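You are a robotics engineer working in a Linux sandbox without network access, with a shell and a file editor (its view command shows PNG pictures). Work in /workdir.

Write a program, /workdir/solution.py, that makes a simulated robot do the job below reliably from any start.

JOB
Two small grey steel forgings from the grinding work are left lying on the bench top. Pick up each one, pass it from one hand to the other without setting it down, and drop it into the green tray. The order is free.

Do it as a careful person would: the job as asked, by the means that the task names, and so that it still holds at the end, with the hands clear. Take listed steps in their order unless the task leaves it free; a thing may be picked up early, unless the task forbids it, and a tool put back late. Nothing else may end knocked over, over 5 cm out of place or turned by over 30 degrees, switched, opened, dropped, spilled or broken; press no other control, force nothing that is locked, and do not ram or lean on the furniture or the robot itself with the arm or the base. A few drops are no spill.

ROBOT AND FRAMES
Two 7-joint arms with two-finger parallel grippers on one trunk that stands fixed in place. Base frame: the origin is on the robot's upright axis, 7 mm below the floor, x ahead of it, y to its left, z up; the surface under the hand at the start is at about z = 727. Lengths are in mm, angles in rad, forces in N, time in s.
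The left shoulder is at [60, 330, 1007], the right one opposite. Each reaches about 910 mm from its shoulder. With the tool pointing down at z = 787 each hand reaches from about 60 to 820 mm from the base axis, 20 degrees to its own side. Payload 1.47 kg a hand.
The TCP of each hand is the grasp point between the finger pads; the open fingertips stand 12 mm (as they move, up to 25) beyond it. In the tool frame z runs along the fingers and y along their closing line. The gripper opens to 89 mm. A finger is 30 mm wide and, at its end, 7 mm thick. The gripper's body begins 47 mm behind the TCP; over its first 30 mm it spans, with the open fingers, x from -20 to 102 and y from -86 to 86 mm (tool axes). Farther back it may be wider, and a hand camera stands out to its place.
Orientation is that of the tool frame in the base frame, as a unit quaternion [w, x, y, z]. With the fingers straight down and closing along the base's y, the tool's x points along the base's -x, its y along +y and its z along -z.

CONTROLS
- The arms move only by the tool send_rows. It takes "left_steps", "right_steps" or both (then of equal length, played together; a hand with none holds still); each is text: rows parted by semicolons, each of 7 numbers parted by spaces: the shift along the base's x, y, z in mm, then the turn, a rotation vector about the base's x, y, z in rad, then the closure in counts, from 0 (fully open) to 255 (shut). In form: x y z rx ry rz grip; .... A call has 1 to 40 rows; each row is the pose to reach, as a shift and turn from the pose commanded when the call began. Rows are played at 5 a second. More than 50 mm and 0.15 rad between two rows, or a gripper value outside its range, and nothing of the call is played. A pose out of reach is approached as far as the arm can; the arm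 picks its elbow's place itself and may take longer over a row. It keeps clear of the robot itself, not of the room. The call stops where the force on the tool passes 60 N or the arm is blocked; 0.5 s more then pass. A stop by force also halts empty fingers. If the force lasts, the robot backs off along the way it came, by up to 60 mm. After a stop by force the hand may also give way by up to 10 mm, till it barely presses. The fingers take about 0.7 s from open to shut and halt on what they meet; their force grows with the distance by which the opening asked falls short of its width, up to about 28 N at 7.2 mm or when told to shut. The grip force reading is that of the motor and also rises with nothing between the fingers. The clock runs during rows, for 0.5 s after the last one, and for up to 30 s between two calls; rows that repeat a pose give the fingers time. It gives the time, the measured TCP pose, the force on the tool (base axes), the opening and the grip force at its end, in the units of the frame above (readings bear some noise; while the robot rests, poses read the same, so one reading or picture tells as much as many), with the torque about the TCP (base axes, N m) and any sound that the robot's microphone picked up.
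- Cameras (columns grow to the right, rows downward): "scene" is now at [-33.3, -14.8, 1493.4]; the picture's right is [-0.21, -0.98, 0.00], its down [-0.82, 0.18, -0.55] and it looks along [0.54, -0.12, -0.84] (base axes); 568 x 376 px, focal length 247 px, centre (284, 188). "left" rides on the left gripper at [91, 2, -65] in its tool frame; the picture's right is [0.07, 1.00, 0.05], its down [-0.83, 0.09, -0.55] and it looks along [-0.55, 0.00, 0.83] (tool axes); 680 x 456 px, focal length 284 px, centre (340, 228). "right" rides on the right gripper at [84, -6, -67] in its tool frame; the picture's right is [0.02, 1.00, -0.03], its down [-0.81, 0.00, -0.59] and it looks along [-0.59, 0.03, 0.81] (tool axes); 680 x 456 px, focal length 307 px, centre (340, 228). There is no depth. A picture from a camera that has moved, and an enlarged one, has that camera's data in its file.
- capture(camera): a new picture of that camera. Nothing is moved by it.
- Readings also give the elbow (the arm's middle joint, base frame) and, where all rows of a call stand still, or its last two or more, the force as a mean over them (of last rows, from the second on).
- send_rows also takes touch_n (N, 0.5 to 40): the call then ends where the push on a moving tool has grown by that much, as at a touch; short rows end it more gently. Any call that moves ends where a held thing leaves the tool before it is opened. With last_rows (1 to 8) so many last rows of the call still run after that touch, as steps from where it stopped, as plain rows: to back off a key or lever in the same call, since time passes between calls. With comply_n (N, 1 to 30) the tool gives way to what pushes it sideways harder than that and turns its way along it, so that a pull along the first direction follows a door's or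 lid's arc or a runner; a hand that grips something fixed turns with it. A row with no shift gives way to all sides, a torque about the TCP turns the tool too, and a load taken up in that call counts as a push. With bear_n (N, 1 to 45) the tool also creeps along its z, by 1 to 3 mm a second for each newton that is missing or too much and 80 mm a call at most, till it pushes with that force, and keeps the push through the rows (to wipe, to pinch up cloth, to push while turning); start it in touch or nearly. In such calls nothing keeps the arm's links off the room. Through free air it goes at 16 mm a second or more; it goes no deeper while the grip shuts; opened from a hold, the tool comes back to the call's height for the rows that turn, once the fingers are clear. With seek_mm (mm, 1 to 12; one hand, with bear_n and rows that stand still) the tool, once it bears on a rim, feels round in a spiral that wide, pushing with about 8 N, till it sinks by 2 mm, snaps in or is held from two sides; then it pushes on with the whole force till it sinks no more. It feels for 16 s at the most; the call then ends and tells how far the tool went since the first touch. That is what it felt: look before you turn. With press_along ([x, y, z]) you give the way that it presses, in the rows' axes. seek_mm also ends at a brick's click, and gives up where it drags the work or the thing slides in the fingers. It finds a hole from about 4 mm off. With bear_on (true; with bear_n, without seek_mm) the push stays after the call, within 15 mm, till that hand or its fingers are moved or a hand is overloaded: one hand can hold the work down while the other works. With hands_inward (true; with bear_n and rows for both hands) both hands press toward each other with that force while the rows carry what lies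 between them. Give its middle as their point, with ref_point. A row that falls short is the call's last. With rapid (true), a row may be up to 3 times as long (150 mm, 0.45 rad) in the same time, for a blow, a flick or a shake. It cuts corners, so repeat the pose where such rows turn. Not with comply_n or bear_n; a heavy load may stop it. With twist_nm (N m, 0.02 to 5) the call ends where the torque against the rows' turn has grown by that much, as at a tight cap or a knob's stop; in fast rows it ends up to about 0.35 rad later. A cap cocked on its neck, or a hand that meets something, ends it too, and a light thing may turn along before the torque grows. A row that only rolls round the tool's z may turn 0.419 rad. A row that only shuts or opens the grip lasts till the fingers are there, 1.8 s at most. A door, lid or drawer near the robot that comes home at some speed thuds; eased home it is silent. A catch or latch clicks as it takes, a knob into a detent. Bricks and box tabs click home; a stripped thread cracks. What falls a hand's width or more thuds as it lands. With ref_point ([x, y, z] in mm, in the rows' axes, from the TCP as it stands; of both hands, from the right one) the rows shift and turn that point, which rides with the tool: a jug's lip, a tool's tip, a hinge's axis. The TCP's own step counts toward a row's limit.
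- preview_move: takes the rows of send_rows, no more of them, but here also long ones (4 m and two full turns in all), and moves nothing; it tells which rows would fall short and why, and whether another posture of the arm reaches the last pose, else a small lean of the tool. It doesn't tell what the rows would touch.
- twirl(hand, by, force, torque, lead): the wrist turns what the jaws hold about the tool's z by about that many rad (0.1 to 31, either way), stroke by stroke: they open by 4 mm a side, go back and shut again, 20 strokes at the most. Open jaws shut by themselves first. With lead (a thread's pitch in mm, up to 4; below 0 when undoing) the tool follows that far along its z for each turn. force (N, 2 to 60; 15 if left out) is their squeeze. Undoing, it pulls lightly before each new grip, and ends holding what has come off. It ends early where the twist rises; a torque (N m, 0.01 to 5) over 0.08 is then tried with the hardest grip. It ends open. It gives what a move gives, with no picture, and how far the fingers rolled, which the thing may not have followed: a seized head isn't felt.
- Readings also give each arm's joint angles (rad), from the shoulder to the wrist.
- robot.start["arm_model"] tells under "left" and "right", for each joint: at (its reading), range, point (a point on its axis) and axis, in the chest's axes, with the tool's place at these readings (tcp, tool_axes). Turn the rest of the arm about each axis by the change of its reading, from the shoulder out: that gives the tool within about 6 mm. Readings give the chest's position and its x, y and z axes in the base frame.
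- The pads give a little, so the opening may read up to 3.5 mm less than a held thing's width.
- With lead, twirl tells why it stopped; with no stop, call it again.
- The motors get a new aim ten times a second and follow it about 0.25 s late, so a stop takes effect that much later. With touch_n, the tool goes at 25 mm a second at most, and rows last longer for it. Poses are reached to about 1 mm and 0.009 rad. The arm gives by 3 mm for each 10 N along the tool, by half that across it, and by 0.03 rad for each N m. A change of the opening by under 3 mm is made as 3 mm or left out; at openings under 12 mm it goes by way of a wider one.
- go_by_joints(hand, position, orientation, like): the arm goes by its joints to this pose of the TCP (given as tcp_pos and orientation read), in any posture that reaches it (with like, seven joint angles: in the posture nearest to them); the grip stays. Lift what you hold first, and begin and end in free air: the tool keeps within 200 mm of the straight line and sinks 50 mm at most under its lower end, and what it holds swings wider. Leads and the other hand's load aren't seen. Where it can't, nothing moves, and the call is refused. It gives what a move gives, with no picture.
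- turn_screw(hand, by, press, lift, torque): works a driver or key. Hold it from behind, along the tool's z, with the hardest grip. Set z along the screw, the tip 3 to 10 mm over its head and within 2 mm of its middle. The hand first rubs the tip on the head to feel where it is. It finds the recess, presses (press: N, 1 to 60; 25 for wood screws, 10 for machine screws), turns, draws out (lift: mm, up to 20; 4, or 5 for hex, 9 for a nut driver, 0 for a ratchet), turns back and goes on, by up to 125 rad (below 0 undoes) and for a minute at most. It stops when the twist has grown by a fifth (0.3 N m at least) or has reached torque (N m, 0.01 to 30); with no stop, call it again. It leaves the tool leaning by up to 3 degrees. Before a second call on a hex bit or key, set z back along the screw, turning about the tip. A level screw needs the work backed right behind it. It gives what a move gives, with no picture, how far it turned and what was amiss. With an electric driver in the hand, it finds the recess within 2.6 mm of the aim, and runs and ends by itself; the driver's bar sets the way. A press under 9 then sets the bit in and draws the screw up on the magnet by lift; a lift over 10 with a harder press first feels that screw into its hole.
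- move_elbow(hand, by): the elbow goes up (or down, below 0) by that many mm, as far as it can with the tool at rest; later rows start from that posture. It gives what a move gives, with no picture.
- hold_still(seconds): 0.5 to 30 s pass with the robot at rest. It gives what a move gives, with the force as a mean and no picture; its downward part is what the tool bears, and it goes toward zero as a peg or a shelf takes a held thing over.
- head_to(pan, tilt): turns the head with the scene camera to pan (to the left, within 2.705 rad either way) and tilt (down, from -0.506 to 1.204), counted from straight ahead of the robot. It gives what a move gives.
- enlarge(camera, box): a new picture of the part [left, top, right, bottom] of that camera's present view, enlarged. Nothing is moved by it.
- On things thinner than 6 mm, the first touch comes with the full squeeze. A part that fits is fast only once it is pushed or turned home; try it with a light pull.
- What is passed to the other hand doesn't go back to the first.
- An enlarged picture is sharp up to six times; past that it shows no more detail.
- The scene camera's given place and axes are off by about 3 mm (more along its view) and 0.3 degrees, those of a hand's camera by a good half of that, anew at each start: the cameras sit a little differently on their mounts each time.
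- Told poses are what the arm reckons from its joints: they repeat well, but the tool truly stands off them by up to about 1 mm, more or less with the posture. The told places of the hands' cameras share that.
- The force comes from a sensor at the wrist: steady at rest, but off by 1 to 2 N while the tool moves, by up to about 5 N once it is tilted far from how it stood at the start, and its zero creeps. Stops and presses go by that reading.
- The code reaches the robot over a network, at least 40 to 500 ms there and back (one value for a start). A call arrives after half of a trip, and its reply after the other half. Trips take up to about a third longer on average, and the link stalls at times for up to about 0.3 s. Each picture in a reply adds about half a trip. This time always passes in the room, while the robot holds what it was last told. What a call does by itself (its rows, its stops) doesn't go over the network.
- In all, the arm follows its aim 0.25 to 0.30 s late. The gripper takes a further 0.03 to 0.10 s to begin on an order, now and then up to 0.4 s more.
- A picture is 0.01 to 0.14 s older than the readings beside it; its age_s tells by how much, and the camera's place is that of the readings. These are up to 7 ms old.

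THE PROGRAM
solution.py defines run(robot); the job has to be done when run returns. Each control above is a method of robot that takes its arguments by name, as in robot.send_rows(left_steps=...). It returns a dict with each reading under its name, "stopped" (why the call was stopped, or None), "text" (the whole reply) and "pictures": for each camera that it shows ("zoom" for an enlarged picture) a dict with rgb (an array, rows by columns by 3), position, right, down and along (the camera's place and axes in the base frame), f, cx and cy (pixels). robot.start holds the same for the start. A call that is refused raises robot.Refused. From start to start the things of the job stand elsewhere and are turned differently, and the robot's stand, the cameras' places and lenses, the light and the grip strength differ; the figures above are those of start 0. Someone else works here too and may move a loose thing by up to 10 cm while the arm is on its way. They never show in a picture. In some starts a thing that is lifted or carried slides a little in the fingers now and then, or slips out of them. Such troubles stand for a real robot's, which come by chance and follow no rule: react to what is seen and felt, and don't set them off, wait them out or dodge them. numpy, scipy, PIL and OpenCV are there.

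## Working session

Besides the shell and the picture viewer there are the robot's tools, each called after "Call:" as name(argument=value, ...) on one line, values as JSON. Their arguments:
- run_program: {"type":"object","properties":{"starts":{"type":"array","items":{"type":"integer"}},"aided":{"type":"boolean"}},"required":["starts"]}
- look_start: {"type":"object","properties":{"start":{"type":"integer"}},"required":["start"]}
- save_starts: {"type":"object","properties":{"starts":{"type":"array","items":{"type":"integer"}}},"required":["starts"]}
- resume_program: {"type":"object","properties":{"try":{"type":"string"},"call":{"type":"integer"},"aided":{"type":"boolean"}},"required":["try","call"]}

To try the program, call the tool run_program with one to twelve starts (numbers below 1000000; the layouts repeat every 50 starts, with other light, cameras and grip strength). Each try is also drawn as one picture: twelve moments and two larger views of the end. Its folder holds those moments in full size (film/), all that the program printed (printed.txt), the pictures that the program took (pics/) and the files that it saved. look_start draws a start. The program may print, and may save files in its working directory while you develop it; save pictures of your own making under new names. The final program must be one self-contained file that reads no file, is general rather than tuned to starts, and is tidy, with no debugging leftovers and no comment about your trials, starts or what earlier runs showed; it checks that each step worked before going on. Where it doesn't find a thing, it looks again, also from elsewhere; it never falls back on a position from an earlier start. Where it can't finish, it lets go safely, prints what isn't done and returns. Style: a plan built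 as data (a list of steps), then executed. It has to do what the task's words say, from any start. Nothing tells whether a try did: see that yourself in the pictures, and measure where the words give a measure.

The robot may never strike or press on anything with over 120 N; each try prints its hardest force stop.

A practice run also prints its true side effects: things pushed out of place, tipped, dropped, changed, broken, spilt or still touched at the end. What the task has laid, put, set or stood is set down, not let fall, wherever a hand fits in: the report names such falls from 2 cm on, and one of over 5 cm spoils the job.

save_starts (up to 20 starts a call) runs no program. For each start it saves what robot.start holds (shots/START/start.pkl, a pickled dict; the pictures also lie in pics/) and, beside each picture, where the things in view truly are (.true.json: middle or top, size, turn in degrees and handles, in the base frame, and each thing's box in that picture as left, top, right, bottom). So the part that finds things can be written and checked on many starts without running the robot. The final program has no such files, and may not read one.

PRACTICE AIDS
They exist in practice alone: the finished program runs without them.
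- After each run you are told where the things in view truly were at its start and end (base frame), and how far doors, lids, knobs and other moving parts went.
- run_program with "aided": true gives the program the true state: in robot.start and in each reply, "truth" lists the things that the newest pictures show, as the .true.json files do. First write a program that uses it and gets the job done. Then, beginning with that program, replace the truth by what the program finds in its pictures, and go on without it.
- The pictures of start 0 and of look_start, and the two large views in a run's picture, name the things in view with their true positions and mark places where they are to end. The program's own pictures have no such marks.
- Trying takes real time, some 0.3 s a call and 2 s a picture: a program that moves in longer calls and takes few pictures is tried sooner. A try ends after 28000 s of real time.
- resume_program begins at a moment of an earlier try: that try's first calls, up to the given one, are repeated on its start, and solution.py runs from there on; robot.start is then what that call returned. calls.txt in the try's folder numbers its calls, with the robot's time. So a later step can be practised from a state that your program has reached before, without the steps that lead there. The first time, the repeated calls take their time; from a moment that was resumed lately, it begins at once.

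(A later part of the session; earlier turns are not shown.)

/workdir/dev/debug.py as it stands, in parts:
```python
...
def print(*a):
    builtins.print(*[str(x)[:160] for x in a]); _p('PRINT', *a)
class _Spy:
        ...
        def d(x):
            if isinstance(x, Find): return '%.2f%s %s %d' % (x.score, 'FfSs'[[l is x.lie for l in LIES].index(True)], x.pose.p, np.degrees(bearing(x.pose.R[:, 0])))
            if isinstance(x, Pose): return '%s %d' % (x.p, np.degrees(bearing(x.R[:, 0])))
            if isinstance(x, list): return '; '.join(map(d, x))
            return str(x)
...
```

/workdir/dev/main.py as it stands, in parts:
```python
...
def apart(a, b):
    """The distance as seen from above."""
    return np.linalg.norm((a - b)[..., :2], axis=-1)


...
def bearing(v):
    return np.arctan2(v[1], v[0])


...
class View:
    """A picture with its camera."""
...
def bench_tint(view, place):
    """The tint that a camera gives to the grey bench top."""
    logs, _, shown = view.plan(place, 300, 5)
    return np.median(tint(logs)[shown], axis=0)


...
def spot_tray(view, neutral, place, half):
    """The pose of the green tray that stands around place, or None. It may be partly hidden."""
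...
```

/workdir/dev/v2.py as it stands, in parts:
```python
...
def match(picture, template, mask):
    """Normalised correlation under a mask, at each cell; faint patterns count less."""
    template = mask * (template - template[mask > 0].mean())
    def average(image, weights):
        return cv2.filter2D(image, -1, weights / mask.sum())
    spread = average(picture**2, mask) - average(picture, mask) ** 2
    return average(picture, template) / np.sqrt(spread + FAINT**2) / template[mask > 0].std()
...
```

Call:
run_program(starts=[110,111,112,113,114,115,116,117,118], aided=true)

```text
start 110: the program ran to its end; ended at 931 s after 327 calls; force stops 0; side effects: none; picture: runs/018_start110/film.png
truly, at the start (base frame, mm): rocker forging middle [759.0, 139.0, 719.0], turned -51.0 degrees; green tray for ground parts middle [323.0, -57.0, 725.0], turned -179.0 degrees; rocker forging middle [712.0, 35.0, 719.0], turned 10.0 degrees; blackened wad of tape middle [668.0, -165.0, 720.0], turned -89.0 degrees; taped finger guard middle [642.0, -126.0, 719.0], turned 21.0 degrees; right work glove middle [711.0, -252.0, 718.0]; taped finger guard middle [621.0, -79.0, 719.0], turned 70.0 degrees; taped finger guard middle [730.0, -82.0, 719.0], turned -26.0 degrees; taped finger guard middle [486.0, 339.0, 719.0], turned -20.0 degrees; flat file middle [424.0, 183.0, 719.0], turned -44.0 degrees; blue tray for rough parts middle [513.0, -53.0, 725.0], turned -89.0 degrees; left work glove middle [590.0, 219.0, 718.0]; blackened wad of tape middle [638.0, 33.0, 719.0], turned -147.0 degrees; spanner middle [619.0, 369.0, 715.0], turned -9.0 degrees; mobile phone middle [746.0, 242.0, 740.0], turned -106.0 degrees; orange tape roll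 middle [750.0, 266.0, 723.0], turned -89.0 degrees
truly, at the end (base frame, mm): rocker forging middle [368.0, -56.0, 723.0], turned 86.0 degrees; green tray for ground parts middle [323.0, -56.0, 725.0], turned -179.0 degrees; rocker forging middle [283.0, -52.0, 723.0], turned -82.0 degrees; taped finger guard middle [486.0, 339.0, 719.0], turned -20.0 degrees; spanner middle [619.0, 369.0, 715.0], turned -9.0 degrees; flat file middle [424.0, 183.0, 719.0], turned -44.0 degrees; left work glove middle [590.0, 219.0, 718.0]; folded lime sack middle [694.0, 507.0, 715.0], its own corners [[551.0, 576.0, 712.0], [550.0, 575.0, 714.0], [552.0, 575.0, 716.0], [554.0, 576.0, 718.0]], 26% lying open; left bench drawer middle [330.0, 518.0, 601.0], slid to 0.0 (shut 0.0, open 280.0); right work glove middle [711.0, -252.0, 718.0]; mobile phone middle [746.0, 242.0, 740.0], turned -106.0 degrees; blackened wad of tape middle [668.0, -165.0, 720.0], turned -89.0 degrees; orange tape roll middle [750.0, 266.0, 723.0], turned -89.0 degrees; taped finger guard middle [642.0, -126.0, 719.0], turned 21.0 degrees; phone side key middle [745.0, 202.0, 740.0], slid to -0.0 (shut 0.0, open 1.0)
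truly, parts that move: left bench drawer slides from 0 (shut) to 280 (open) mm: 0 at the start, 0 to 0 on the way, 0 at the end; phone side key slides from 0 (shut) to 1 (open) mm: -0 at the start, -0 to -0 on the way, -0 at the end; right bench drawer slides from 0 (shut) to 280 (open) mm: 0 at the start, 0 to 0 on the way, 0 at the end
Done: pass one forging and drop it into the green tray
Setback: the tray is not under the hand
Setback: the tray is not under the hand
Setback: the tray is not under the hand
Setback: the tray is not under the hand
Setback: the tray is not under the hand
Done: pass the other and drop it into the green tray
Done: take the hands clear

start 111: the program ran to its end; ended at 239 s after 78 calls; force stops 0; side effects: none; picture: runs/018_start111/film.png
truly, at the start (base frame, mm): rocker forging middle [774.0, 182.0, 732.0], turned -43.0 degrees; green tray for ground parts middle [530.0, -229.0, 739.0], turned 88.0 degrees; rocker forging middle [733.0, 93.0, 732.0], turned 10.0 degrees; right work glove middle [734.0, -195.0, 731.0]; blackened wad of tape middle [690.0, -108.0, 734.0], turned -88.0 degrees; taped finger guard middle [653.0, -69.0, 733.0], turned 4.0 degrees; taped finger guard middle [754.0, -45.0, 733.0], turned -61.0 degrees; taped finger guard middle [670.0, -4.0, 733.0], turned 53.0 degrees; blue tray for rough parts middle [504.0, -9.0, 739.0], turned -92.0 degrees; red stop button on the bench box middle [518.0, 884.0, 786.0], slid to -0.0 (shut 0.0, open 4.0); flat file middle [453.0, 293.0, 732.0], turned -78.0 degrees; left bench drawer middle [346.0, 572.0, 615.0], slid to 0.0 (shut 0.0, open 280.0); green start button on the bench box middle [571.0, 886.0, 786.0], slid to -0.0 (shut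 0.0, open 4.0); blackened wad of tape middle [653.0, 106.0, 733.0], turned -128.0 degrees
truly, at the end (base frame, mm): rocker forging middle [530.0, -263.0, 736.0], turned 90.0 degrees; green tray for ground parts middle [530.0, -229.0, 739.0], turned 88.0 degrees; rocker forging middle [537.0, -190.0, 736.0], turned 87.0 degrees; flat file middle [453.0, 293.0, 732.0], turned -78.0 degrees; taped finger guard middle [528.0, 311.0, 733.0], turned -21.0 degrees; spanner middle [630.0, 420.0, 729.0], turned 6.0 degrees; left work glove middle [608.0, 275.0, 731.0]; left bench drawer middle [346.0, 572.0, 615.0], slid to 0.0 (shut 0.0, open 280.0); folded lime sack middle [711.0, 565.0, 729.0], its own corners [[566.0, 632.0, 726.0], [566.0, 631.0, 727.0], [568.0, 631.0, 730.0], [569.0, 632.0, 732.0]], 26% lying open; mobile phone middle [764.0, 300.0, 753.0], turned -106.0 degrees; orange tape roll middle [769.0, 324.0, 737.0], turned -88.0 degrees; phone side key middle [764.0, 260.0, 753.0], slid to -0.0 (shut 0.0, open 1.0); right work glove middle [734.0, -195.0, 731.0]
truly, parts that move: red stop button on the bench box slides from 0 (shut) to 4 (open) mm: -0 at the start, -0 to -0 on the way, -0 at the end; left bench drawer slides from 0 (shut) to 280 (open) mm: 0 at the start, 0 to 0 on the way, 0 at the end; green start button on the bench box slides from 0 (shut) to 4 (open) mm: -0 at the start, -0 to -0 on the way, -0 at the end; phone side key slides from 0 (shut) to 1 (open) mm: -0 at the start, -0 to -0 on the way, -0 at the end; right bench drawer slides from 0 (shut) to 280 (open) mm: 0 at the start, 0 to 0 on the way, 0 at the end
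Done: pass one forging and drop it into the green tray
Done: pass the other and drop it into the green tray
Done: take the hands clear

start 112: the program ran to its end; ended at 227 s after 78 calls; force stops 0; side effects: none; picture: runs/018_start112/film.png
truly, at the start (base frame, mm): rocker forging middle [812.0, 162.0, 728.0], turned -42.0 degrees; green tray for ground parts middle [337.0, -68.0, 734.0], turned -70.0 degrees; rocker forging middle [771.0, 72.0, 728.0], turned 11.0 degrees; blue tray for rough parts middle [559.0, -47.0, 734.0], turned -86.0 degrees; taped finger guard middle [494.0, 359.0, 729.0], turned 19.0 degrees; flat file middle [498.0, 169.0, 728.0], turned -122.0 degrees; taped finger guard middle [684.0, -105.0, 729.0], turned -19.0 degrees; taped finger guard middle [666.0, -6.0, 729.0], turned 92.0 degrees; left work glove middle [646.0, 254.0, 727.0]; blackened wad of tape middle [729.0, -129.0, 729.0], turned -88.0 degrees; spanner middle [661.0, 390.0, 724.0], turned -2.0 degrees; blackened wad of tape middle [683.0, 95.0, 728.0], turned -134.0 degrees; right bench drawer middle [400.0, 20.0, 611.0], slid to 0.0 (shut 0.0, open 280.0); right work glove middle [774.0, -215.0, 727.0]; taped finger guard middle [803.0, -83.0, 729.0], turned -60.0 degrees
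truly, at the end (base frame, mm): rocker forging middle [322.0, -38.0, 732.0], turned 90.0 degrees; green tray for ground parts middle [337.0, -68.0, 734.0], turned -70.0 degrees; rocker forging middle [353.0, -108.0, 732.0], turned 95.0 degrees; taped finger guard middle [494.0, 359.0, 729.0], turned 19.0 degrees; flat file middle [498.0, 169.0, 728.0], turned -122.0 degrees; spanner middle [661.0, 390.0, 724.0], turned -2.0 degrees; left work glove middle [646.0, 254.0, 727.0]; left bench drawer middle [382.0, 550.0, 611.0], slid to 0.0 (shut 0.0, open 280.0); folded lime sack middle [747.0, 544.0, 724.0], its own corners [[602.0, 611.0, 721.0], [602.0, 610.0, 723.0], [604.0, 609.0, 725.0], [605.0, 611.0, 728.0]], 26% lying open
truly, parts that move: right bench drawer slides from 0 (shut) to 280 (open) mm: 0 at the start, 0 to 0 on the way, 0 at the end; left bench drawer slides from 0 (shut) to 280 (open) mm: 0 at the start, 0 to 0 on the way, 0 at the end; phone side key slides from 0 (shut) to 1 (open) mm: -0 at the start, -0 to -0 on the way, -0 at the end
Done: pass one forging and drop it into the green tray
Done: pass the other and drop it into the green tray
Done: take the hands clear

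start 113: the program ran to its end; ended at 239 s after 78 calls; force stops 0; side effects: none; picture: runs/018_start113/film.png
truly, at the start (base frame, mm): rocker forging middle [758.0, 157.0, 723.0], turned -48.0 degrees; green tray for ground parts middle [359.0, -92.0, 730.0], turned 91.0 degrees; rocker forging middle [743.0, 62.0, 723.0], turned 15.0 degrees; blue tray for rough parts middle [540.0, -99.0, 730.0], turned -69.0 degrees; taped finger guard middle [656.0, -94.0, 724.0], turned 25.0 degrees; blackened wad of tape middle [714.0, -141.0, 725.0], turned -84.0 degrees; right work glove middle [765.0, -225.0, 722.0]; taped finger guard middle [769.0, -114.0, 724.0], turned -91.0 degrees; taped finger guard middle [680.0, -24.0, 724.0], turned 105.0 degrees; red stop button on the bench box middle [476.0, 838.0, 777.0], slid to -0.0 (shut 0.0, open 4.0); green start button on the bench box middle [528.0, 843.0, 777.0], slid to -0.0 (shut 0.0, open 4.0); emergency stop knob middle [593.0, 849.0, 793.0], slid to 0.0 (shut 0.0, open 8.0); blackened wad of tape middle [576.0, 101.0, 724.0], turned -83.0 degrees; left bench drawer middle [325.0, 515.0, 606.0], slid to 0.0 (shut 0.0, open 280.0); taped finger guard middle [469.0, 338.0, 724.0], turned 4.0 degrees
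truly, at the end (base frame, mm): rocker forging middle [364.0, -129.0, 727.0], turned 97.0 degrees; green tray for ground parts middle [359.0, -92.0, 730.0], turned 91.0 degrees; rocker forging middle [360.0, -58.0, 727.0], turned 91.0 degrees; taped finger guard middle [469.0, 338.0, 724.0], turned 4.0 degrees; spanner middle [578.0, 380.0, 720.0], turned -6.0 degrees; flat file middle [423.0, 186.0, 724.0], turned -131.0 degrees; left work glove middle [607.0, 236.0, 722.0]; folded lime sack middle [689.0, 532.0, 720.0], its own corners [[540.0, 589.0, 717.0], [540.0, 588.0, 718.0], [542.0, 588.0, 721.0], [543.0, 590.0, 723.0]], 26% lying open; left bench drawer middle [325.0, 515.0, 606.0], slid to 0.0 (shut 0.0, open 280.0); blue tray for rough parts middle [540.0, -99.0, 730.0], turned -69.0 degrees; mobile phone middle [761.0, 271.0, 744.0], turned -102.0 degrees; orange tape roll middle [764.0, 295.0, 728.0], turned -84.0 degrees; blackened wad of tape middle [576.0, 101.0, 724.0], turned -83.0 degrees; phone side key middle [763.0, 231.0, 744.0], slid to -0.0 (shut 0.0, open 1.0); red stop button on the bench box middle [476.0, 838.0, 777.0], slid to -0.0 (shut 0.0, open 4.0)
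truly, parts that move: red stop button on the bench box slides from 0 (shut) to 4 (open) mm: -0 at the start, -0 to -0 on the way, -0 at the end; green start button on the bench box slides from 0 (shut) to 4 (open) mm: -0 at the start, -0 to -0 on the way, -0 at the end; emergency stop knob slides from 0 (shut) to 8 (open) mm: 0 at the start, 0 to 0 on the way, 0 at the end; left bench drawer slides from 0 (shut) to 280 (open) mm: 0 at the start, 0 to 0 on the way, 0 at the end; phone side key slides from 0 (shut) to 1 (open) mm: -0 at the start, -0 to -0 on the way, -0 at the end; right bench drawer slides from 0 (shut) to 280 (open) mm: 0 at the start, 0 to 0 on the way, 0 at the end
Done: pass one forging and drop it into the green tray
Done: pass the other and drop it into the green tray
Done: take the hands clear

start 114: the program ran to its end; ended at 231 s after 78 calls; force stops 0; side effects: none; picture: runs/018_start114/film.png
truly, at the start (base frame, mm): rocker forging middle [743.0, 190.0, 734.0], turned -43.0 degrees; green tray for ground parts middle [318.0, 90.0, 741.0], turned 101.0 degrees; rocker forging middle [719.0, 95.0, 734.0], turned 11.0 degrees; blue tray for rough parts middle [498.0, -29.0, 741.0], turned -116.0 degrees; taped finger guard middle [636.0, -78.0, 735.0], turned 15.0 degrees; taped finger guard middle [629.0, -9.0, 735.0], turned 28.0 degrees; blackened wad of tape middle [676.0, -106.0, 736.0], turned -88.0 degrees; blackened wad of tape middle [560.0, 104.0, 735.0], turned -63.0 degrees; flat file middle [440.0, 244.0, 735.0], turned -63.0 degrees; taped finger guard middle [500.0, 349.0, 735.0], turned -57.0 degrees; right work glove middle [720.0, -193.0, 733.0]; taped finger guard middle [760.0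, -44.0, 735.0], turned -100.0 degrees; right bench drawer middle [348.0, 45.0, 617.0], slid to 0.0 (shut 0.0, open 280.0); left work glove middle [594.0, 277.0, 733.0]; spanner middle [531.0, 432.0, 731.0], turned 3.0 degrees
truly, at the end (base frame, mm): rocker forging middle [314.0, 126.0, 738.0], turned 90.0 degrees; green tray for ground parts middle [318.0, 90.0, 741.0], turned 101.0 degrees; rocker forging middle [329.0, 50.0, 738.0], turned 81.0 degrees; taped finger guard middle [500.0, 349.0, 735.0], turned -57.0 degrees; spanner middle [531.0, 432.0, 731.0], turned 3.0 degrees; flat file middle [440.0, 244.0, 735.0], turned -63.0 degrees; left work glove middle [594.0, 277.0, 733.0]; folded lime sack middle [697.0, 567.0, 731.0], its own corners [[552.0, 634.0, 728.0], [552.0, 633.0, 729.0], [554.0, 633.0, 732.0], [555.0, 635.0, 734.0]], 26% lying open; left bench drawer middle [332.0, 575.0, 617.0], slid to 0.0 (shut 0.0, open 280.0); mobile phone middle [750.0, 302.0, 755.0], turned -106.0 degrees; orange tape roll middle [755.0, 326.0, 739.0], turned -88.0 degrees; phone side key middle [750.0, 262.0, 755.0], slid to -0.0 (shut 0.0, open 1.0); blackened wad of tape middle [560.0, 104.0, 735.0], turned -63.0 degrees; brown tape roll middle [810.0, 407.0, 751.0], turned -77.0 degrees; right work glove middle [720.0, -193.0, 733.0]
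truly, parts that move: right bench drawer slides from 0 (shut) to 280 (open) mm: 0 at the start, 0 to 0 on the way, 0 at the end; left bench drawer slides from 0 (shut) to 280 (open) mm: 0 at the start, 0 to 0 on the way, 0 at the end; phone side key slides from 0 (shut) to 1 (open) mm: -0 at the start, -0 to -0 on the way, -0 at the end
Done: pass one forging and drop it into the green tray
Done: pass the other and drop it into the green tray
Done: take the hands clear

start 115: the program ran to its end; ended at 244 s after 78 calls; force stops 0; side effects: none; picture: runs/018_start115/film.png
truly, at the start (base frame, mm): rocker forging middle [802.0, 202.0, 737.0], turned -32.0 degrees; green tray for ground parts middle [560.0, -196.0, 744.0], turned 177.0 degrees; rocker forging middle [762.0, 98.0, 737.0], turned 12.0 degrees; taped finger guard middle [627.0, -70.0, 738.0], turned 98.0 degrees; taped finger guard middle [698.0, -65.0, 738.0], turned 23.0 degrees; blue tray for rough parts middle [510.0, 15.0, 744.0], turned -140.0 degrees; blackened wad of tape middle [725.0, -103.0, 739.0], turned -87.0 degrees; right work glove middle [772.0, -189.0, 736.0]; taped finger guard middle [746.0, 16.0, 738.0], turned -76.0 degrees; red stop button on the bench box middle [524.0, 884.0, 791.0], slid to -0.0 (shut 0.0, open 4.0); left bench drawer middle [361.0, 567.0, 620.0], slid to 0.0 (shut 0.0, open 280.0); flat file middle [504.0, 285.0, 737.0], turned -73.0 degrees; blackened wad of tape middle [684.0, 125.0, 738.0], turned -95.0 degrees; green start button on the bench box middle [577.0, 887.0, 791.0], slid to -0.0 (shut 0.0, open 4.0); taped finger guard middle [544.0, 361.0, 738.0], turned -23.0 degrees
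truly, at the end (base frame, mm): rocker forging middle [524.0, -190.0, 741.0], turned 90.0 degrees; green tray for ground parts middle [560.0, -196.0, 744.0], turned 177.0 degrees; rocker forging middle [601.0, -202.0, 741.0], turned 90.0 degrees; flat file middle [504.0, 285.0, 737.0], turned -73.0 degrees; taped finger guard middle [544.0, 361.0, 738.0], turned -23.0 degrees; spanner middle [622.0, 426.0, 734.0], turned 3.0 degrees; left work glove middle [632.0, 277.0, 736.0]; left bench drawer middle [361.0, 567.0, 620.0], slid to 0.0 (shut 0.0, open 280.0); folded lime sack middle [726.0, 570.0, 734.0], its own corners [[579.0, 633.0, 731.0], [579.0, 632.0, 732.0], [581.0, 632.0, 735.0], [582.0, 633.0, 737.0]], 26% lying open; mobile phone middle [787.0, 307.0, 758.0], turned -104.0 degrees; orange tape roll middle [791.0, 331.0, 742.0], turned -87.0 degrees; phone side key middle [788.0, 267.0, 758.0], slid to -0.0 (shut 0.0, open 1.0)
truly, parts that move: red stop button on the bench box slides from 0 (shut) to 4 (open) mm: -0 at the start, -0 to -0 on the way, -0 at the end; left bench drawer slides from 0 (shut) to 280 (open) mm: 0 at the start, 0 to 0 on the way, 0 at the end; green start button on the bench box slides from 0 (shut) to 4 (open) mm: -0 at the start, -0 to -0 on the way, -0 at the end; phone side key slides from 0 (shut) to 1 (open) mm: -0 at the start, -0 to -0 on the way, -0 at the end; right bench drawer slides from 0 (shut) to 280 (open) mm: 0 at the start, 0 to 0 on the way, 0 at the end
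Done: pass one forging and drop it into the green tray
Done: pass the other and drop it into the green tray
Done: take the hands clear

start 116: the program ran to its end; ended at 221 s after 78 calls; force stops 0; side effects: none; picture: runs/018_start116/film.png
truly, at the start (base frame, mm): rocker forging middle [761.0, 173.0, 727.0], turned -33.0 degrees; green tray for ground parts middle [299.0, -23.0, 734.0], turned 70.0 degrees; rocker forging middle [741.0, 71.0, 727.0], turned 13.0 degrees; flat file middle [492.0, 235.0, 727.0], turned -84.0 degrees; taped finger guard middle [527.0, 302.0, 728.0], turned 22.0 degrees; left work glove middle [609.0, 248.0, 726.0]; blackened wad of tape middle [649.0, 123.0, 728.0], turned -105.0 degrees; spanner middle [640.0, 391.0, 723.0], turned 4.0 degrees; blue tray for rough parts middle [534.0, -54.0, 734.0], turned -91.0 degrees; mobile phone middle [763.0, 280.0, 748.0], turned -103.0 degrees; taped finger guard middle [654.0, -50.0, 728.0], turned 93.0 degrees; orange tape roll middle [767.0, 304.0, 732.0], turned -86.0 degrees; taped finger guard middle [679.0, -93.0, 728.0], turned 24.0 degrees; blackened wad of tape middle [707.0, -131.0, 729.0], turned -86.0 degrees
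truly, at the end (base frame, mm): rocker forging middle [294.0, -63.0, 731.0], turned 104.0 degrees; green tray for ground parts middle [299.0, -23.0, 734.0], turned 70.0 degrees; rocker forging middle [315.0, 14.0, 731.0], turned 89.0 degrees; flat file middle [492.0, 235.0, 727.0], turned -84.0 degrees; taped finger guard middle [527.0, 302.0, 728.0], turned 22.0 degrees; spanner middle [640.0, 391.0, 723.0], turned 4.0 degrees; left work glove middle [609.0, 248.0, 726.0]; folded lime sack middle [698.0, 542.0, 724.0], its own corners [[551.0, 603.0, 720.0], [551.0, 602.0, 722.0], [553.0, 602.0, 725.0], [554.0, 604.0, 727.0]], 26% lying open; left bench drawer middle [334.0, 534.0, 610.0], slid to 0.0 (shut 0.0, open 280.0); mobile phone middle [763.0, 280.0, 748.0], turned -103.0 degrees; orange tape roll middle [767.0, 304.0, 732.0], turned -86.0 degrees; phone side key middle [765.0, 240.0, 748.0], slid to -0.0 (shut 0.0, open 1.0); blackened wad of tape middle [649.0, 123.0, 728.0], turned -105.0 degrees
truly, parts that move: left bench drawer slides from 0 (shut) to 280 (open) mm: 0 at the start, 0 to 0 on the way, 0 at the end; phone side key slides from 0 (shut) to 1 (open) mm: -0 at the start, -0 to -0 on the way, -0 at the end; right bench drawer slides from 0 (shut) to 280 (open) mm: 0 at the start, 0 to 0 on the way, 0 at the end
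Done: pass one forging and drop it into the green tray
Done: pass the other and drop it into the green tray
Done: take the hands clear

start 117: the program ran to its end; ended at 224 s after 78 calls; force stops 0; side effects: none; picture: runs/018_start117/film.png
truly, at the start (base frame, mm): rocker forging middle [800.0, 27.0, 729.0], turned -61.0 degrees; green tray for ground parts middle [376.0, -24.0, 735.0], turned 95.0 degrees; rocker forging middle [756.0, -73.0, 729.0], turned 4.0 degrees; flat file middle [552.0, 104.0, 729.0], turned -88.0 degrees; taped finger guard middle [533.0, 252.0, 729.0], turned 1.0 degrees; blue tray for rough parts middle [550.0, -142.0, 735.0], turned -94.0 degrees; left work glove middle [651.0, 121.0, 728.0]; taped finger guard middle [655.0, -159.0, 729.0], turned 60.0 degrees; blackened wad of tape middle [647.0, -16.0, 729.0], turned -98.0 degrees; spanner middle [698.0, 275.0, 725.0], turned -11.0 degrees; taped finger guard middle [671.0, -227.0, 729.0], turned 16.0 degrees; blackened wad of tape middle [693.0, -268.0, 730.0], turned -94.0 degrees
truly, at the end (base frame, mm): rocker forging middle [375.0, 17.0, 733.0], turned 89.0 degrees; green tray for ground parts middle [376.0, -24.0, 735.0], turned 95.0 degrees; rocker forging middle [378.0, -59.0, 733.0], turned -102.0 degrees; taped finger guard middle [533.0, 252.0, 729.0], turned 1.0 degrees; left bench drawer middle [421.0, 444.0, 611.0], slid to 0.0 (shut 0.0, open 280.0); flat file middle [552.0, 104.0, 729.0], turned -88.0 degrees; blackened wad of tape middle [693.0, -268.0, 730.0], turned -94.0 degrees; right work glove middle [729.0, -359.0, 728.0]; blue tray for rough parts middle [550.0, -142.0, 735.0], turned -94.0 degrees; taped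 finger guard middle [671.0, -227.0, 729.0], turned 16.0 degrees; spanner middle [698.0, 275.0, 725.0], turned -11.0 degrees; folded lime sack middle [783.0, 399.0, 725.0], its own corners [[646.0, 481.0, 722.0], [646.0, 479.0, 724.0], [648.0, 479.0, 726.0], [649.0, 481.0, 728.0]], 26% lying open; taped finger guard middle [655.0, -159.0, 729.0], turned 60.0 degrees; left work glove middle [651.0, 121.0, 728.0]
truly, parts that move: left bench drawer slides from 0 (shut) to 280 (open) mm: 0 at the start, 0 to 0 on the way, 0 at the end; red stop button on the bench box slides from 0 (shut) to 4 (open) mm: -0 at the start, -0 to -0 on the way, -0 at the end; green start button on the bench box slides from 0 (shut) to 4 (open) mm: -0 at the start, -0 to -0 on the way, -0 at the end; phone side key slides from 0 (shut) to 1 (open) mm: -0 at the start, -0 to -0 on the way, -0 at the end; right bench drawer slides from 0 (shut) to 280 (open) mm: 0 at the start, 0 to 0 on the way, 0 at the end
Done: pass one forging and drop it into the green tray
Done: pass the other and drop it into the green tray
Done: take the hands clear

start 118: the program ran to its end; ended at 358 s after 133 calls; force stops 0; side effects: none; picture: runs/018_start118/film.png
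truly, at the start (base frame, mm): rocker forging middle [788.0, 80.0, 720.0], turned -60.0 degrees; green tray for ground parts middle [321.0, -5.0, 726.0], turned 11.0 degrees; rocker forging middle [737.0, -16.0, 720.0], turned 3.0 degrees; blue tray for rough parts middle [529.0, -80.0, 726.0], turned -96.0 degrees; flat file middle [509.0, 193.0, 720.0], turned -82.0 degrees; taped finger guard middle [619.0, -104.0, 720.0], turned 78.0 degrees; taped finger guard middle [660.0, -157.0, 720.0], turned -3.0 degrees; blackened wad of tape middle [668.0, -209.0, 721.0], turned -96.0 degrees; taped finger guard middle [567.0, 273.0, 720.0], turned -18.0 degrees; left work glove middle [637.0, 181.0, 719.0]; right work glove middle [701.0, -301.0, 719.0]; blackened wad of tape middle [657.0, 30.0, 720.0], turned -120.0 degrees; taped finger guard middle [740.0, -177.0, 720.0], turned -60.0 degrees; right bench drawer middle [362.0, -17.0, 603.0], slid to 0.0 (shut 0.0, open 280.0)
truly, at the end (base frame, mm): rocker forging middle [286.0, -16.0, 724.0], turned -96.0 degrees; green tray for ground parts middle [321.0, -5.0, 726.0], turned 11.0 degrees; rocker forging middle [350.0, 5.0, 724.0], turned -93.0 degrees; flat file middle [509.0, 193.0, 720.0], turned -82.0 degrees; taped finger guard middle [567.0, 273.0, 720.0], turned -18.0 degrees; left bench drawer middle [416.0, 510.0, 603.0], slid to 0.0 (shut 0.0, open 280.0); spanner middle [694.0, 325.0, 716.0], turned 3.0 degrees; right work glove middle [701.0, -301.0, 719.0]; blackened wad of tape middle [668.0, -209.0, 721.0], turned -96.0 degrees; left work glove middle [637.0, 181.0, 719.0]; folded lime sack middle [776.0, 455.0, 716.0], its own corners [[642.0, 541.0, 713.0], [641.0, 540.0, 715.0], [643.0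, 539.0, 717.0], [645.0, 540.0, 720.0]], 26% lying open; taped finger guard middle [660.0, -157.0, 720.0], turned -3.0 degrees; blue tray for rough parts middle [529.0, -80.0, 726.0], turned -96.0 degrees; taped finger guard middle [619.0, -104.0, 720.0], turned 78.0 degrees
truly, parts that move: right bench drawer slides from 0 (shut) to 280 (open) mm: 0 at the start, 0 to 0 on the way, 0 at the end; left bench drawer slides from 0 (shut) to 280 (open) mm: 0 at the start, 0 to 0 on the way, 0 at the end; phone side key slides from 0 (shut) to 1 (open) mm: -0 at the start, -0 to -0 on the way, -0 at the end
Done: pass one forging and drop it into the green tray
Setback: the tray is not under the hand
Done: pass the other and drop it into the green tray
Done: take the hands clear
```

```bash
cd /workdir && python dev/brief.py runs/018_* | sed 's/\( ()\)\+/ ()../g' | cut -c1-220; for s in 110 118; do echo == $s; grep -n "not under" runs/018_start$s/log.txt | head -1; n=$(grep -n "not under" runs/018_start$s/log.txt | head -1 | cut -d: -f1); sed -n "$((n-32)),$((n+14))p" runs/018_start$s/log.txt | cut -c1-200; done
```

```text
018_start110 
    (.62F .62f .45F) (.69F .65F) (.69F .62F) r(.68F) L26 t0.13 dz0.6 w10.8/0N c[1 -0 31] T(.74F) 
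    (.75F .44F .43S) (.76F) (.81F) r(.67F) L26 t0.10 dz1.4 w12.1/2N w11.2/11N w11.2/2N w11.2/0N c[1 -0 34] 
   !! carry_to_tray Setback: the tray is not under the hand T(.74F) T(.71F) T(.74F) 
    (.66F .45F .43S) (.79F) (.80F) r(.80F) L26 t0.10 dz1.3 w9.9/0N c[-0 -0 33] 
   !! carry_to_tray Setback: the tray is not under the hand T(.76F) T(.70F) T(.74F) 
    (.58F .45F .43S) (.74F) (.76F) r(.70F) L26 t0.10 dz0.1 w11.2/2N w11.2/10N w11.2/1N w11.2/1N c[0 0 34] 
   !! carry_to_tray Setback: the tray is not under the hand T(.74F) T(.70F) T(.75F) 
    (.56f .44F .43S) (.75F) (.79F) r(.77F) L26 t0.10 dz1.0 w9.9/1N c[-0 -0 33] 
   !! carry_to_tray Setback: the tray is not under the hand T(.75F) T(.71F) T(.73F) 
    (.57F .44S .44F) (.74F) (.77F) r(.68F) L26 t0.10 dz0.2 w11.2/2N w11.2/10N w10.8/0N w10.8/0N c[0 -0 32] 
   !! carry_to_tray Setback: the tray is not under the hand T(.75F) T(.69F) T(.75F) 
    (.65F .45F .44S) (.78F) (.79F) r(.77F) L26 t0.10 dz-1.2 w9.9/1N c[0 -0 32] T(.75F .65F)
018_start111 
    (.71F .57F) (.78F .76F) (.80F .61F) r(.68F) L26 t0.10 dz0.2 h[-10 0 19] w11.9/2N w11.2/13N w11.2/2N w10.8/0N c[1 1 32] T(.75F) 
    (.59F) (.75F) (.73F) r(.68F) L26 t0.13 dz1.4 h[-9 0 24] w12.2/2N w11.2/9N w11.2/2N w11.2/2N c[1 1 36] T(.76F .73F)
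018_start112 
    (.61F .60f) (.78F .74F) (.77F .74F) r(.74F) L26 t0.33 dz-3.3 h[-9 0 20] w16.3/1N w11.2/13N w11.2/4N w11.2/0N c[-0 0 34] T(.74F) 
    (.72F) (.78F) (.78F) r(.73F) L26 t0.27 dz-1.3 h[-11 0 19] w15.6/2N w11.2/13N w11.2/4N w10.8/0N c[0 -0 32] T(.74F .73F)
018_start113 
    (.70F .58F) (.74F .70F) (.77F .66F .42F) r(.67F) L26 t0.15 dz0.0 h[-7 -0 19] w13.3/1N w11.5/14N w11.1/3N w11.1/0N c[-1 0 36] T(.75F) 
    (.60F) (.75F) (.73F) r(.65F) L26 t0.10 dz0.2 h[-8 -0 19] w13.3/0N w11.1/15N w11.1/3N w11.1/1N c[0 0 36] T(.75F .74F)
018_start114 
    (.77F .67F) (.78F .75F) (.81F .64F .43f) r(.65F) L26 t0.10 dz-1.1 h[-10 0 19] w13.2/0N w11.6/12N w11.2/2N w11.2/1N c[0 1 33] T(.73F) 
    (.65F) (.74F) (.76F) r(.68F) L26 t0.10 dz-1.6 h[-9 -0 19] w13.2/2N w11.2/13N w11.2/3N w11.2/1N c[0 0 34] T(.76F .74F)
018_start115 
    (.75F .67F) (.76F .74F) (.76F .59F) r(.71F) L26 t0.17 dz1.3 h[-10 0 20] w14.4/0N w11.2/12N w11.2/2N w11.2/0N c[0 1 33] T(.70F) 
    (.68F) (.79F) (.75F) r(.75F) L26 t0.23 dz0.1 h[-8 0 19] w14.8/0N w11.6/12N w11.2/2N w11.2/0N c[0 0 35] T(.73F .70F)
018_start116 
    (.70F .64F) (.78F .76F) (.77F .68F) r(.67F) L26 t0.13 dz1.6 h[-6 -0 20] w13.3/0N w13.3/13N w12.8/3N w12.8/3N c[-0 0 37] T(.73F) 
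    (.65F) (.75F) (.76F) r(.70F) L26 t0.10 dz0.4 h[-8 0 19] w13.3/1N w12.5/12N w11.9/2N w11.9/1N c[0 1 34] T(.72F .72F)
018_start117 
    (.71F .58F) (.76F .74F .42s) (.78F .68F) r(.72F) R26 t0.17 dz-0.9 h[-8 0 20] w13.9/1N w11.5/11N w11.5/3N w11.2/1N c[0 -0 35] T(.70F) 
    (.57F) (.75F) (.75F) r(.72F) L26 t0.55 dz-2.5 h[-9 -0 21] w17.6/1N w11.5/13N w11.5/6N w11.5/0N c[0 0 36] T(.75F .74F)
018_start118 
    (.76F .60F) (.73F .73F) (.76F .65f .42f) r(.74F) R26 t0.20 dz-1.8 h[-10 0 18] w14.3/0N w11.2/12N w11.2/3N w11.2/0N c[-0 0 33] T(.59f) 
    (.60F) (.79F) (.77F) r(.74F) L26 t0.37 dz-1.5 h[-10 -0 20] w16.3/0N w11.6/12N w11.6/4N w11.2/1N c[-1 1 34] 
   !! carry_to_tray Setback: the tray is not under the hand T(.77F) T(.77F) T(.75F) 
    (.64F) (.77F) (.77F) r(.76F) L26 t0.20 dz-1.1 h[-11 -0 20] w9.9/1N c[0 1 32] T(.76F .71F)
== 110
156:PRINT Setback: the tray is not under the hand
  #64 capture right 
        T in right [ 0.7  0.  34.3] ('rocke', [291.0, -46.0, 812.0], 100.0, 45)
      spot_tray 0.1s [297.5 -57.5 711.5] 0 
  #65 preview_move  every row is in reach
        T in right [ 0.7  0.  34.3]
  #66 preview_move  every row is in reach
        T in right [ 0.7  0.  34.3]
  #67 197.3 send_rows right [260.6 -69.8 836.1] w 51.1 11.2 F [0.6, -0.1, 0.4]  
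        T in right [ 0.5 -0.4 34.3] ('rocke', [255.0, -46.0, 812.0], 105.0, 46)
  #68 capture right 
        T in right [ 0.5 -0.4 34.3]
      spot_tray 0.1s [325.  -57.5 711.5] 0 
  #69 preview_move  every row is in reach
        T in right [ 0.5 -0.4 34.3]
  #70 preview_move  every row is in reach
        T in right [ 0.5 -0.4 34.3]
  #71 199.5 send_rows right [287.  -70.1 836. ] w 51.1 11.2 F [0.7, -0.1, -0.1]  
        T in right [ 0.6 -0.4 34.2] ('rocke', [283.0, -46.0, 812.0], 102.0, 45)
  #72 capture right 
        T in right [ 0.6 -0.4 34.2] ('rocke', [283.0, -46.0, 812.0], 102.0, 46)
      spot_tray 0.1s [275.  -57.5 711.5] 0 
  #73 preview_move  every row is in reach
        T in right [ 0.6 -0.4 34.2]
  #74 preview_move  every row is in reach
        T in right [ 0.6 -0.4 34.2]
  #75 201.6 send_rows right [238.7 -69.9 836.1] w 51.1 11.2 F [0.7, -0.1, 0.0]  
        T in right [ 0.6  0.7 34.6] ('rocke', [232.0, -47.0, 811.0], 108.0, 46)
  #76 capture right 
        T in right [ 0.9 -0.7 34.6] ('rocke', [232.0, -46.0, 812.0], 108.0, 46)
      spot_tray 0.1s [325.  -57.5 711.5] 0 
  #77 preview_move  every row is in reach
        T in right [ 0.9 -0.7 34.6]
PRINT Setback: the tray is not under the hand
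clear_hands
set_down
  #78 205.4 send_rows right [679.3  87.6 810.7] w 51.1 11.2 F [1.0, 0.1, 0.2]  
  #79 210.4 send_rows right [680.   88.2 756.9] w 51.1 11.2 F [0.6, 0.2, 0.9] stopped in row 21 (right hand): the force on the tool changed by as much as was asked; the commanded pose now lies on the 
  #80 211.6 send_rows right [680.2  87.7 756.8] w 51.1 23.2 F [0.6, -0.1, -0.1]  
  #81 213.8 send_rows right [679.7  87.7 841.4] w 51.1 23.2 F [0.2, -0.1, 0.1]  
  #82 217.1 go_by_joints right [ 429.9 -430.2  959.2] w 51.1 23.2 F [0.3, 0.1, 0.4]  
        T ('rocke', [675.0, 112.0, 719.0], 107.0, 7)
find_tray
  #83 218.3 head_to right [ 430.2 -429.9  959.2] w 51.1 23.2 F [0.3, -0.1, 0.3]  
  #84 capture scene 
      spot_tray 0.4s [332.5 -57.5 711.5] 0 
check_tray
  #85 222.9 send_rows right [347.5 -43.5 849.9] w 51.1 88.7 F [0.4, -0.2, 0.2]  
== 118
188:PRINT Setback: the tray is not under the hand
  #68 capture right 
        T in right [-0.3  1.4 35.1]
      spot_tray 0.1s [290.  -10.  711.3] 11 
  #69 preview_move  every row is in reach
        T in right [ 0.7  1.5 35. ] ('rocke', [280.0, -12.0, 810.0], 97.0, 47)
  #70 preview_move  every row is in reach
        T in right [ 0.7  0.8 34.3] ('rocke', [280.0, -12.0, 811.0], 97.0, 47)
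  #71 194.1 send_rows right [251.9 -30.1 835.9] w 51.3 11.2 F [-0.5, 0.0, -0.3]  
        T in right [-0.7  1.6 34.9] ('rocke', [248.0, -7.0, 810.0], 100.0, 47)
  #72 capture right 
        T in right [-0.7  1.6 34.9]
      spot_tray 0.1s [317.5  -5.  711.3] 11 
  #73 preview_move  every row is in reach
        T in right [ 0.3  1.7 34.8] ('rocke', [249.0, -7.0, 810.0], 100.0, 47)
  #74 preview_move  every row is in reach
        T in right [ 0.3  1.7 34.8]
  #75 195.3 send_rows right [279.  -25.5 836.2] w 51.3 11.2 F [-0.9, 0.5, -0.2]  
        T in right [ 0.5  1.1 34.4] ('rocke', [278.0, -2.0, 811.0], 95.0, 47)
  #76 capture right 
        T in right [ 0.5  1.1 34.4]
      spot_tray 0.1s [290.  -10.  711.3] 11 
  #77 preview_move  every row is in reach
        T in right [-0.5  1.1 34.5] ('rocke', [277.0, -2.0, 811.0], 95.0, 47)
  #78 preview_move  every row is in reach
        T in right [-0.5  1.1 34.5]
  #79 196.5 send_rows right [252.4 -30.  835.9] w 51.3 11.2 F [-0.3, 0.4, 0.1]  
        T in right [-0.2  1.  35.5] ('rocke', [249.0, -6.0, 810.0], 100.0, 47)
  #80 capture right 
        T in right [-0.2  1.  35.5]
      spot_tray 0.1s [317.5  -5.  711.3] 11 
  #81 preview_move  every row is in reach
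        T in right [-0.2  1.  35.5] ('rocke', [249.0, -6.0, 810.0], 99.0, 47)
PRINT Setback: the tray is not under the hand
clear_hands
set_down
  #82 199.9 send_rows right [696.  -59.3 811.6] w 51.3 11.2 F [0.4, 0.2, -0.5]  
        T in right [-0.7  0.6 34.1] ('rocke', [692.0, -36.0, 787.0], 100.0, 47)
  #83 204.6 send_rows right [695.8 -59.4 758.8] w 51.3 11.2 F [-0.9, 0.3, 0.0] stopped in row 20 (right hand): the force on the tool changed by as much as was asked; the commanded pose now lies on the
        T in right [-0.5  0.7 34.3] ('rocke', [692.0, -36.0, 734.0], 101.0, 46)
  #84 205.6 send_rows right [695.9 -59.6 758.7] w 51.3 23.1 F [-0.4, 0.1, 0.0]  
        T in right [-1.   4.  33.7] ('rocke', [692.0, -39.0, 732.0], 101.0, 39)
  #85 206.9 send_rows right [696.3 -60.4 841.6] w 51.3 23.1 F [-0.4, 0.3, -0.1]  
        T ('rocke', [697.0, -54.0, 720.0], 115.0, 7)
  #86 209.3 go_by_joints right [ 429.4 -429.5  959.8] w 51.3 23.1 F [-0.8, 0.1, -0.3]  
find_tray
  #87 210.4 head_to right [ 429.6 -429.4  959.8] w 51.3 23.1 F [-0.4, -0.1, -0.2]  
  #88 capture scene 
```

```bash
cd /workdir && ls runs/018_start110/pics | head -50 | tr '\n' ' '; cat mont.py; sed -n 1,12p runs/018_start110/calls.txt
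```

```text
000_left.json 000_left.png 000_right.json 000_right.png 000_scene.json 000_scene.png 005_scene.json 005_scene.png 006_zoom.json 006_zoom.png 009_left.json 009_left.png 012_left.json 012_left.png 016_left.json 016_left.png 034_right.json 034_right.png 045_right.json 045_right.png 049_scene.json 049_scene.png 050_zoom.json 050_zoom.png 053_left.json 053_left.png 056_left.json 056_left.png 060_left.json 060_left.png 081_right.json 081_right.png 086_right.json 086_right.png 090_right.json 090_right.png 094_right.json 094_right.png 103_scene.json 103_scene.png 105_right.json 105_right.png 108_right.json 108_right.png 111_right.json 111_right.png 114_zoom.json 114_zoom.png 117_left.json 117_left.png import sys,cv2,numpy as np
out=sys.argv[1]; cols=int(sys.argv[2]); sc=float(sys.argv[3]); fs=sys.argv[4:]
ims=[cv2.imread(f) for f in fs]
h=max(i.shape[0] for i in ims); w=max(i.shape[1] for i in ims)
rows=(len(ims)+cols-1)//cols
M=np.zeros((rows*h,cols*w,3),np.uint8)
for k,(i,f) in enumerate(zip(ims,fs)):
    i=i.copy(); cv2.putText(i,f[-40:],(5,15),0,0.5,(0,255,255),1)
    M[k//cols*h:k//cols*h+i.shape[0],k%cols*w:k%cols*w+i.shape[1]]=i
cv2.imwrite(out,cv2.resize(M,None,fx=sc,fy=sc,interpolation=cv2.INTER_AREA if sc<1 else cv2.INTER_CUBIC))
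1 3.6 s go_by_joints
2 7.4 s go_by_joints
3 8.9 s head_to
4 9.2 s capture
5 9.9 s enlarge
6 26.6 s send_rows
7 26.8 s capture
8 40.3 s send_rows
9 40.5 s capture
10 53.3 s preview_move
11 55.8 s send_rows
12 56.0 s capture
```

```bash
cd /workdir && P=runs/018_start110/pics; python mont.py /tmp/m.png 3 0.75 $P/034_right.png $P/081_right.png $P/086_right.png $P/090_right.png $P/094_right.png $P/105_right.png
```

```text
(no output)
```

View /tmp/m.png

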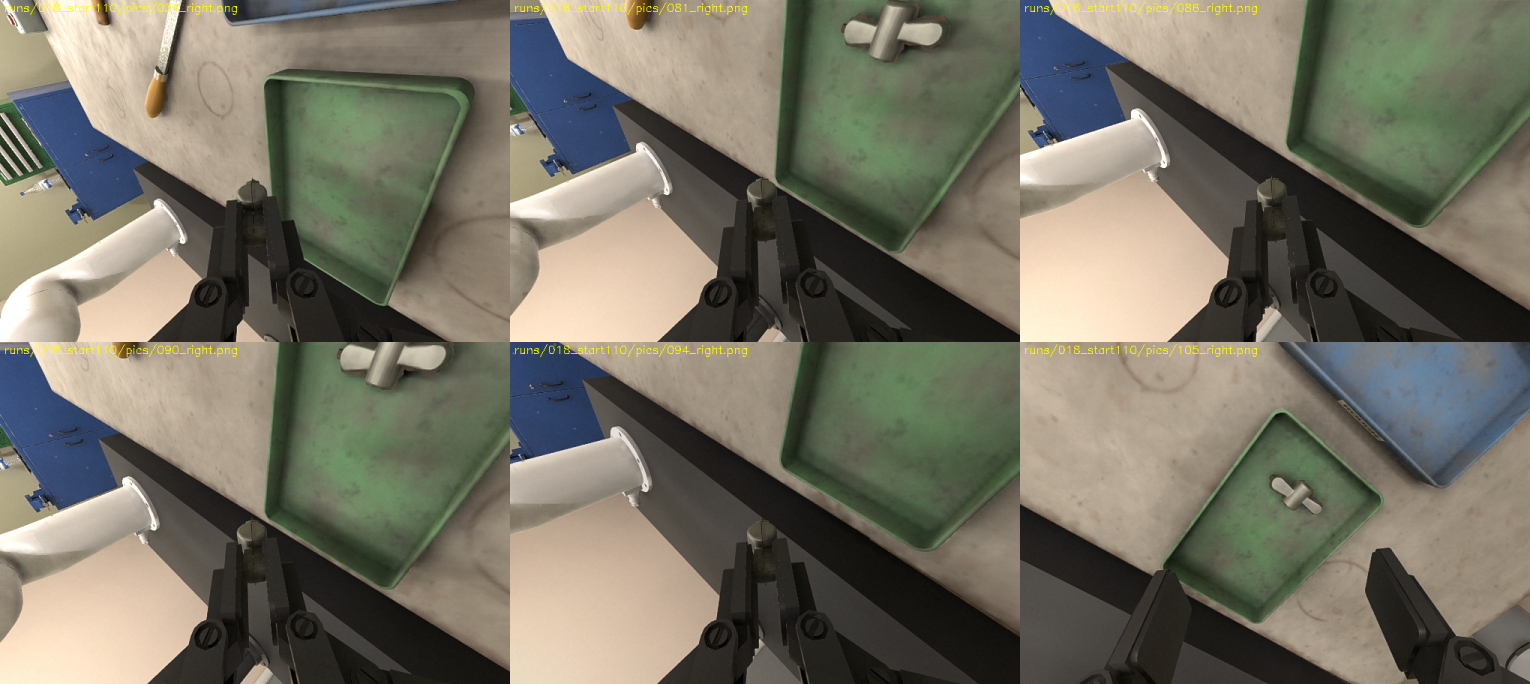

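```bash
cd /workdir && cat runs/018_start110/pics/081_right.json; echo; cat > dev/traytest.py <<'EOF'
import sys,re,glob,json,numpy as np,importlib.util
from PIL import Image
from multiprocessing import Pool
def load(path):
    spec=importlib.util.spec_from_file_location('m',path); m=importlib.util.module_from_spec(spec); spec.loader.exec_module(m); return m
M=load(sys.argv[1])
def pic(f):
    j=json.load(open(f[:-4]+'.json')); j['rgb']=np.array(Image.open(f).convert('RGB')); return j
def one(d):
    L=open(d+'/log.txt').read().split('\n')
    T=re.findall(r"\('green', (\[.*?\]), (\S+),",'\n'.join(L))
    if not T: return []
    true=np.array(eval(T[0][0])); yaw=float(T[0][1])
    if max(np.linalg.norm(np.array(eval(t[0]))-true) for t in T)>3: return []
    z=true[2]-14
    fs=sorted(f for f in glob.glob(d+'/pics/*.png') if '/000_' not in f)
    neutral={c:M.bench_tint(M.View(pic(d+'/pics/000_%s.png'%c)),np.array([560,0,727.])) for c in('left','right','scene')}
    caps=[];step=''
    for l in L:
        if l and not l.startswith(' ') and not l.startswith('PRINT'): step=l
        if re.match(r'  #\d+ (capture|enlarge)',l): caps.append(step)
    if len(caps)!=len(fs): return []
    out=[]
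    for s,f in zip(caps,fs):
        if s in('carry_to_tray','check_tray','find_tray'):
            cam=f[:-4].split('_')[-1]
            if s=='find_tray': t=M.spot_tray(M.View(pic(f)),neutral[cam],np.array([560,0,z]),520)
            else: t=M.spot_tray(M.View(pic(f)),neutral[cam],np.array([true[0]+float(sys.argv[2]),true[1]+float(sys.argv[3]),z]),240)
            out.append((s,f,999 if t is None else M.apart(t.p,true),0 if t is None else (np.degrees(M.bearing(t.R[:,0]))-yaw+90)%180-90))
    return out
if __name__=='__main__':
    ds=[d[:-8] for d in sorted(glob.glob('runs/*/log.txt'))]
    R=sum(Pool().map(one,ds),[])
    for s in('carry_to_tray','check_tray','find_tray'):
        r=sorted([x for x in R if x[0]==s],key=lambda x:-x[2])
        print(s,len(r),'median %.1f'%np.median([x[2] for x in r]),'maxyaw %.0f'%max(abs(x[3]) for x in r))
        for x in r[:6]: print('   ',x[1],'%.0f %.0f'%x[2:])
EOF
nproc; time python dev/traytest.py dev/main.py 8 5
```

```text
{"position": [392.4, -104.1, 879.8], "right": [0.0278, -0.7415, -0.6704], "down": [-0.766, -0.4468, 0.4624], "along": [-0.6423, 0.5007, -0.5804], "f": 307.6, "cx": 340.0, "cy": 228.0, "age_s": 0.017}
2
carry_to_tray 89 median 3.2 maxyaw 6
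    runs/018_start110/pics/358_right.png 50 -1
    runs/018_start110/pics/090_right.png 47 -1
    runs/018_start110/pics/138_right.png 47 -1
    runs/018_start110/pics/197_right.png 47 -1
    runs/018_start110/pics/250_right.png 47 -1
    runs/018_start110/pics/258_right.png 47 -1
check_tray 157 median 2.5 maxyaw 4
    runs/016_start106/pics/073_left.png 999 0
    runs/016_start106/pics/078_left.png 999 0
    runs/016_start106/pics/106_left.png 999 0
    runs/016_start106/pics/133_left.png 999 0
    runs/016_start106/pics/155_left.png 999 0
    runs/016_start106/pics/159_left.png 999 0
find_tray 118 median 6.6 maxyaw 5
    runs/011_start70/pics/005_scene.png 14 -1
    runs/011_start70/pics/051_scene.png 14 -1
    runs/011_start27/pics/084_scene.png 12 -3
    runs/012_start100/pics/005_scene.png 12 -2
    runs/012_start100/pics/051_scene.png 12 -2
    runs/012_start103/pics/005_scene.png 11 3
real	0m37.931s
user	1m12.571s
sys	0m1.031s
```

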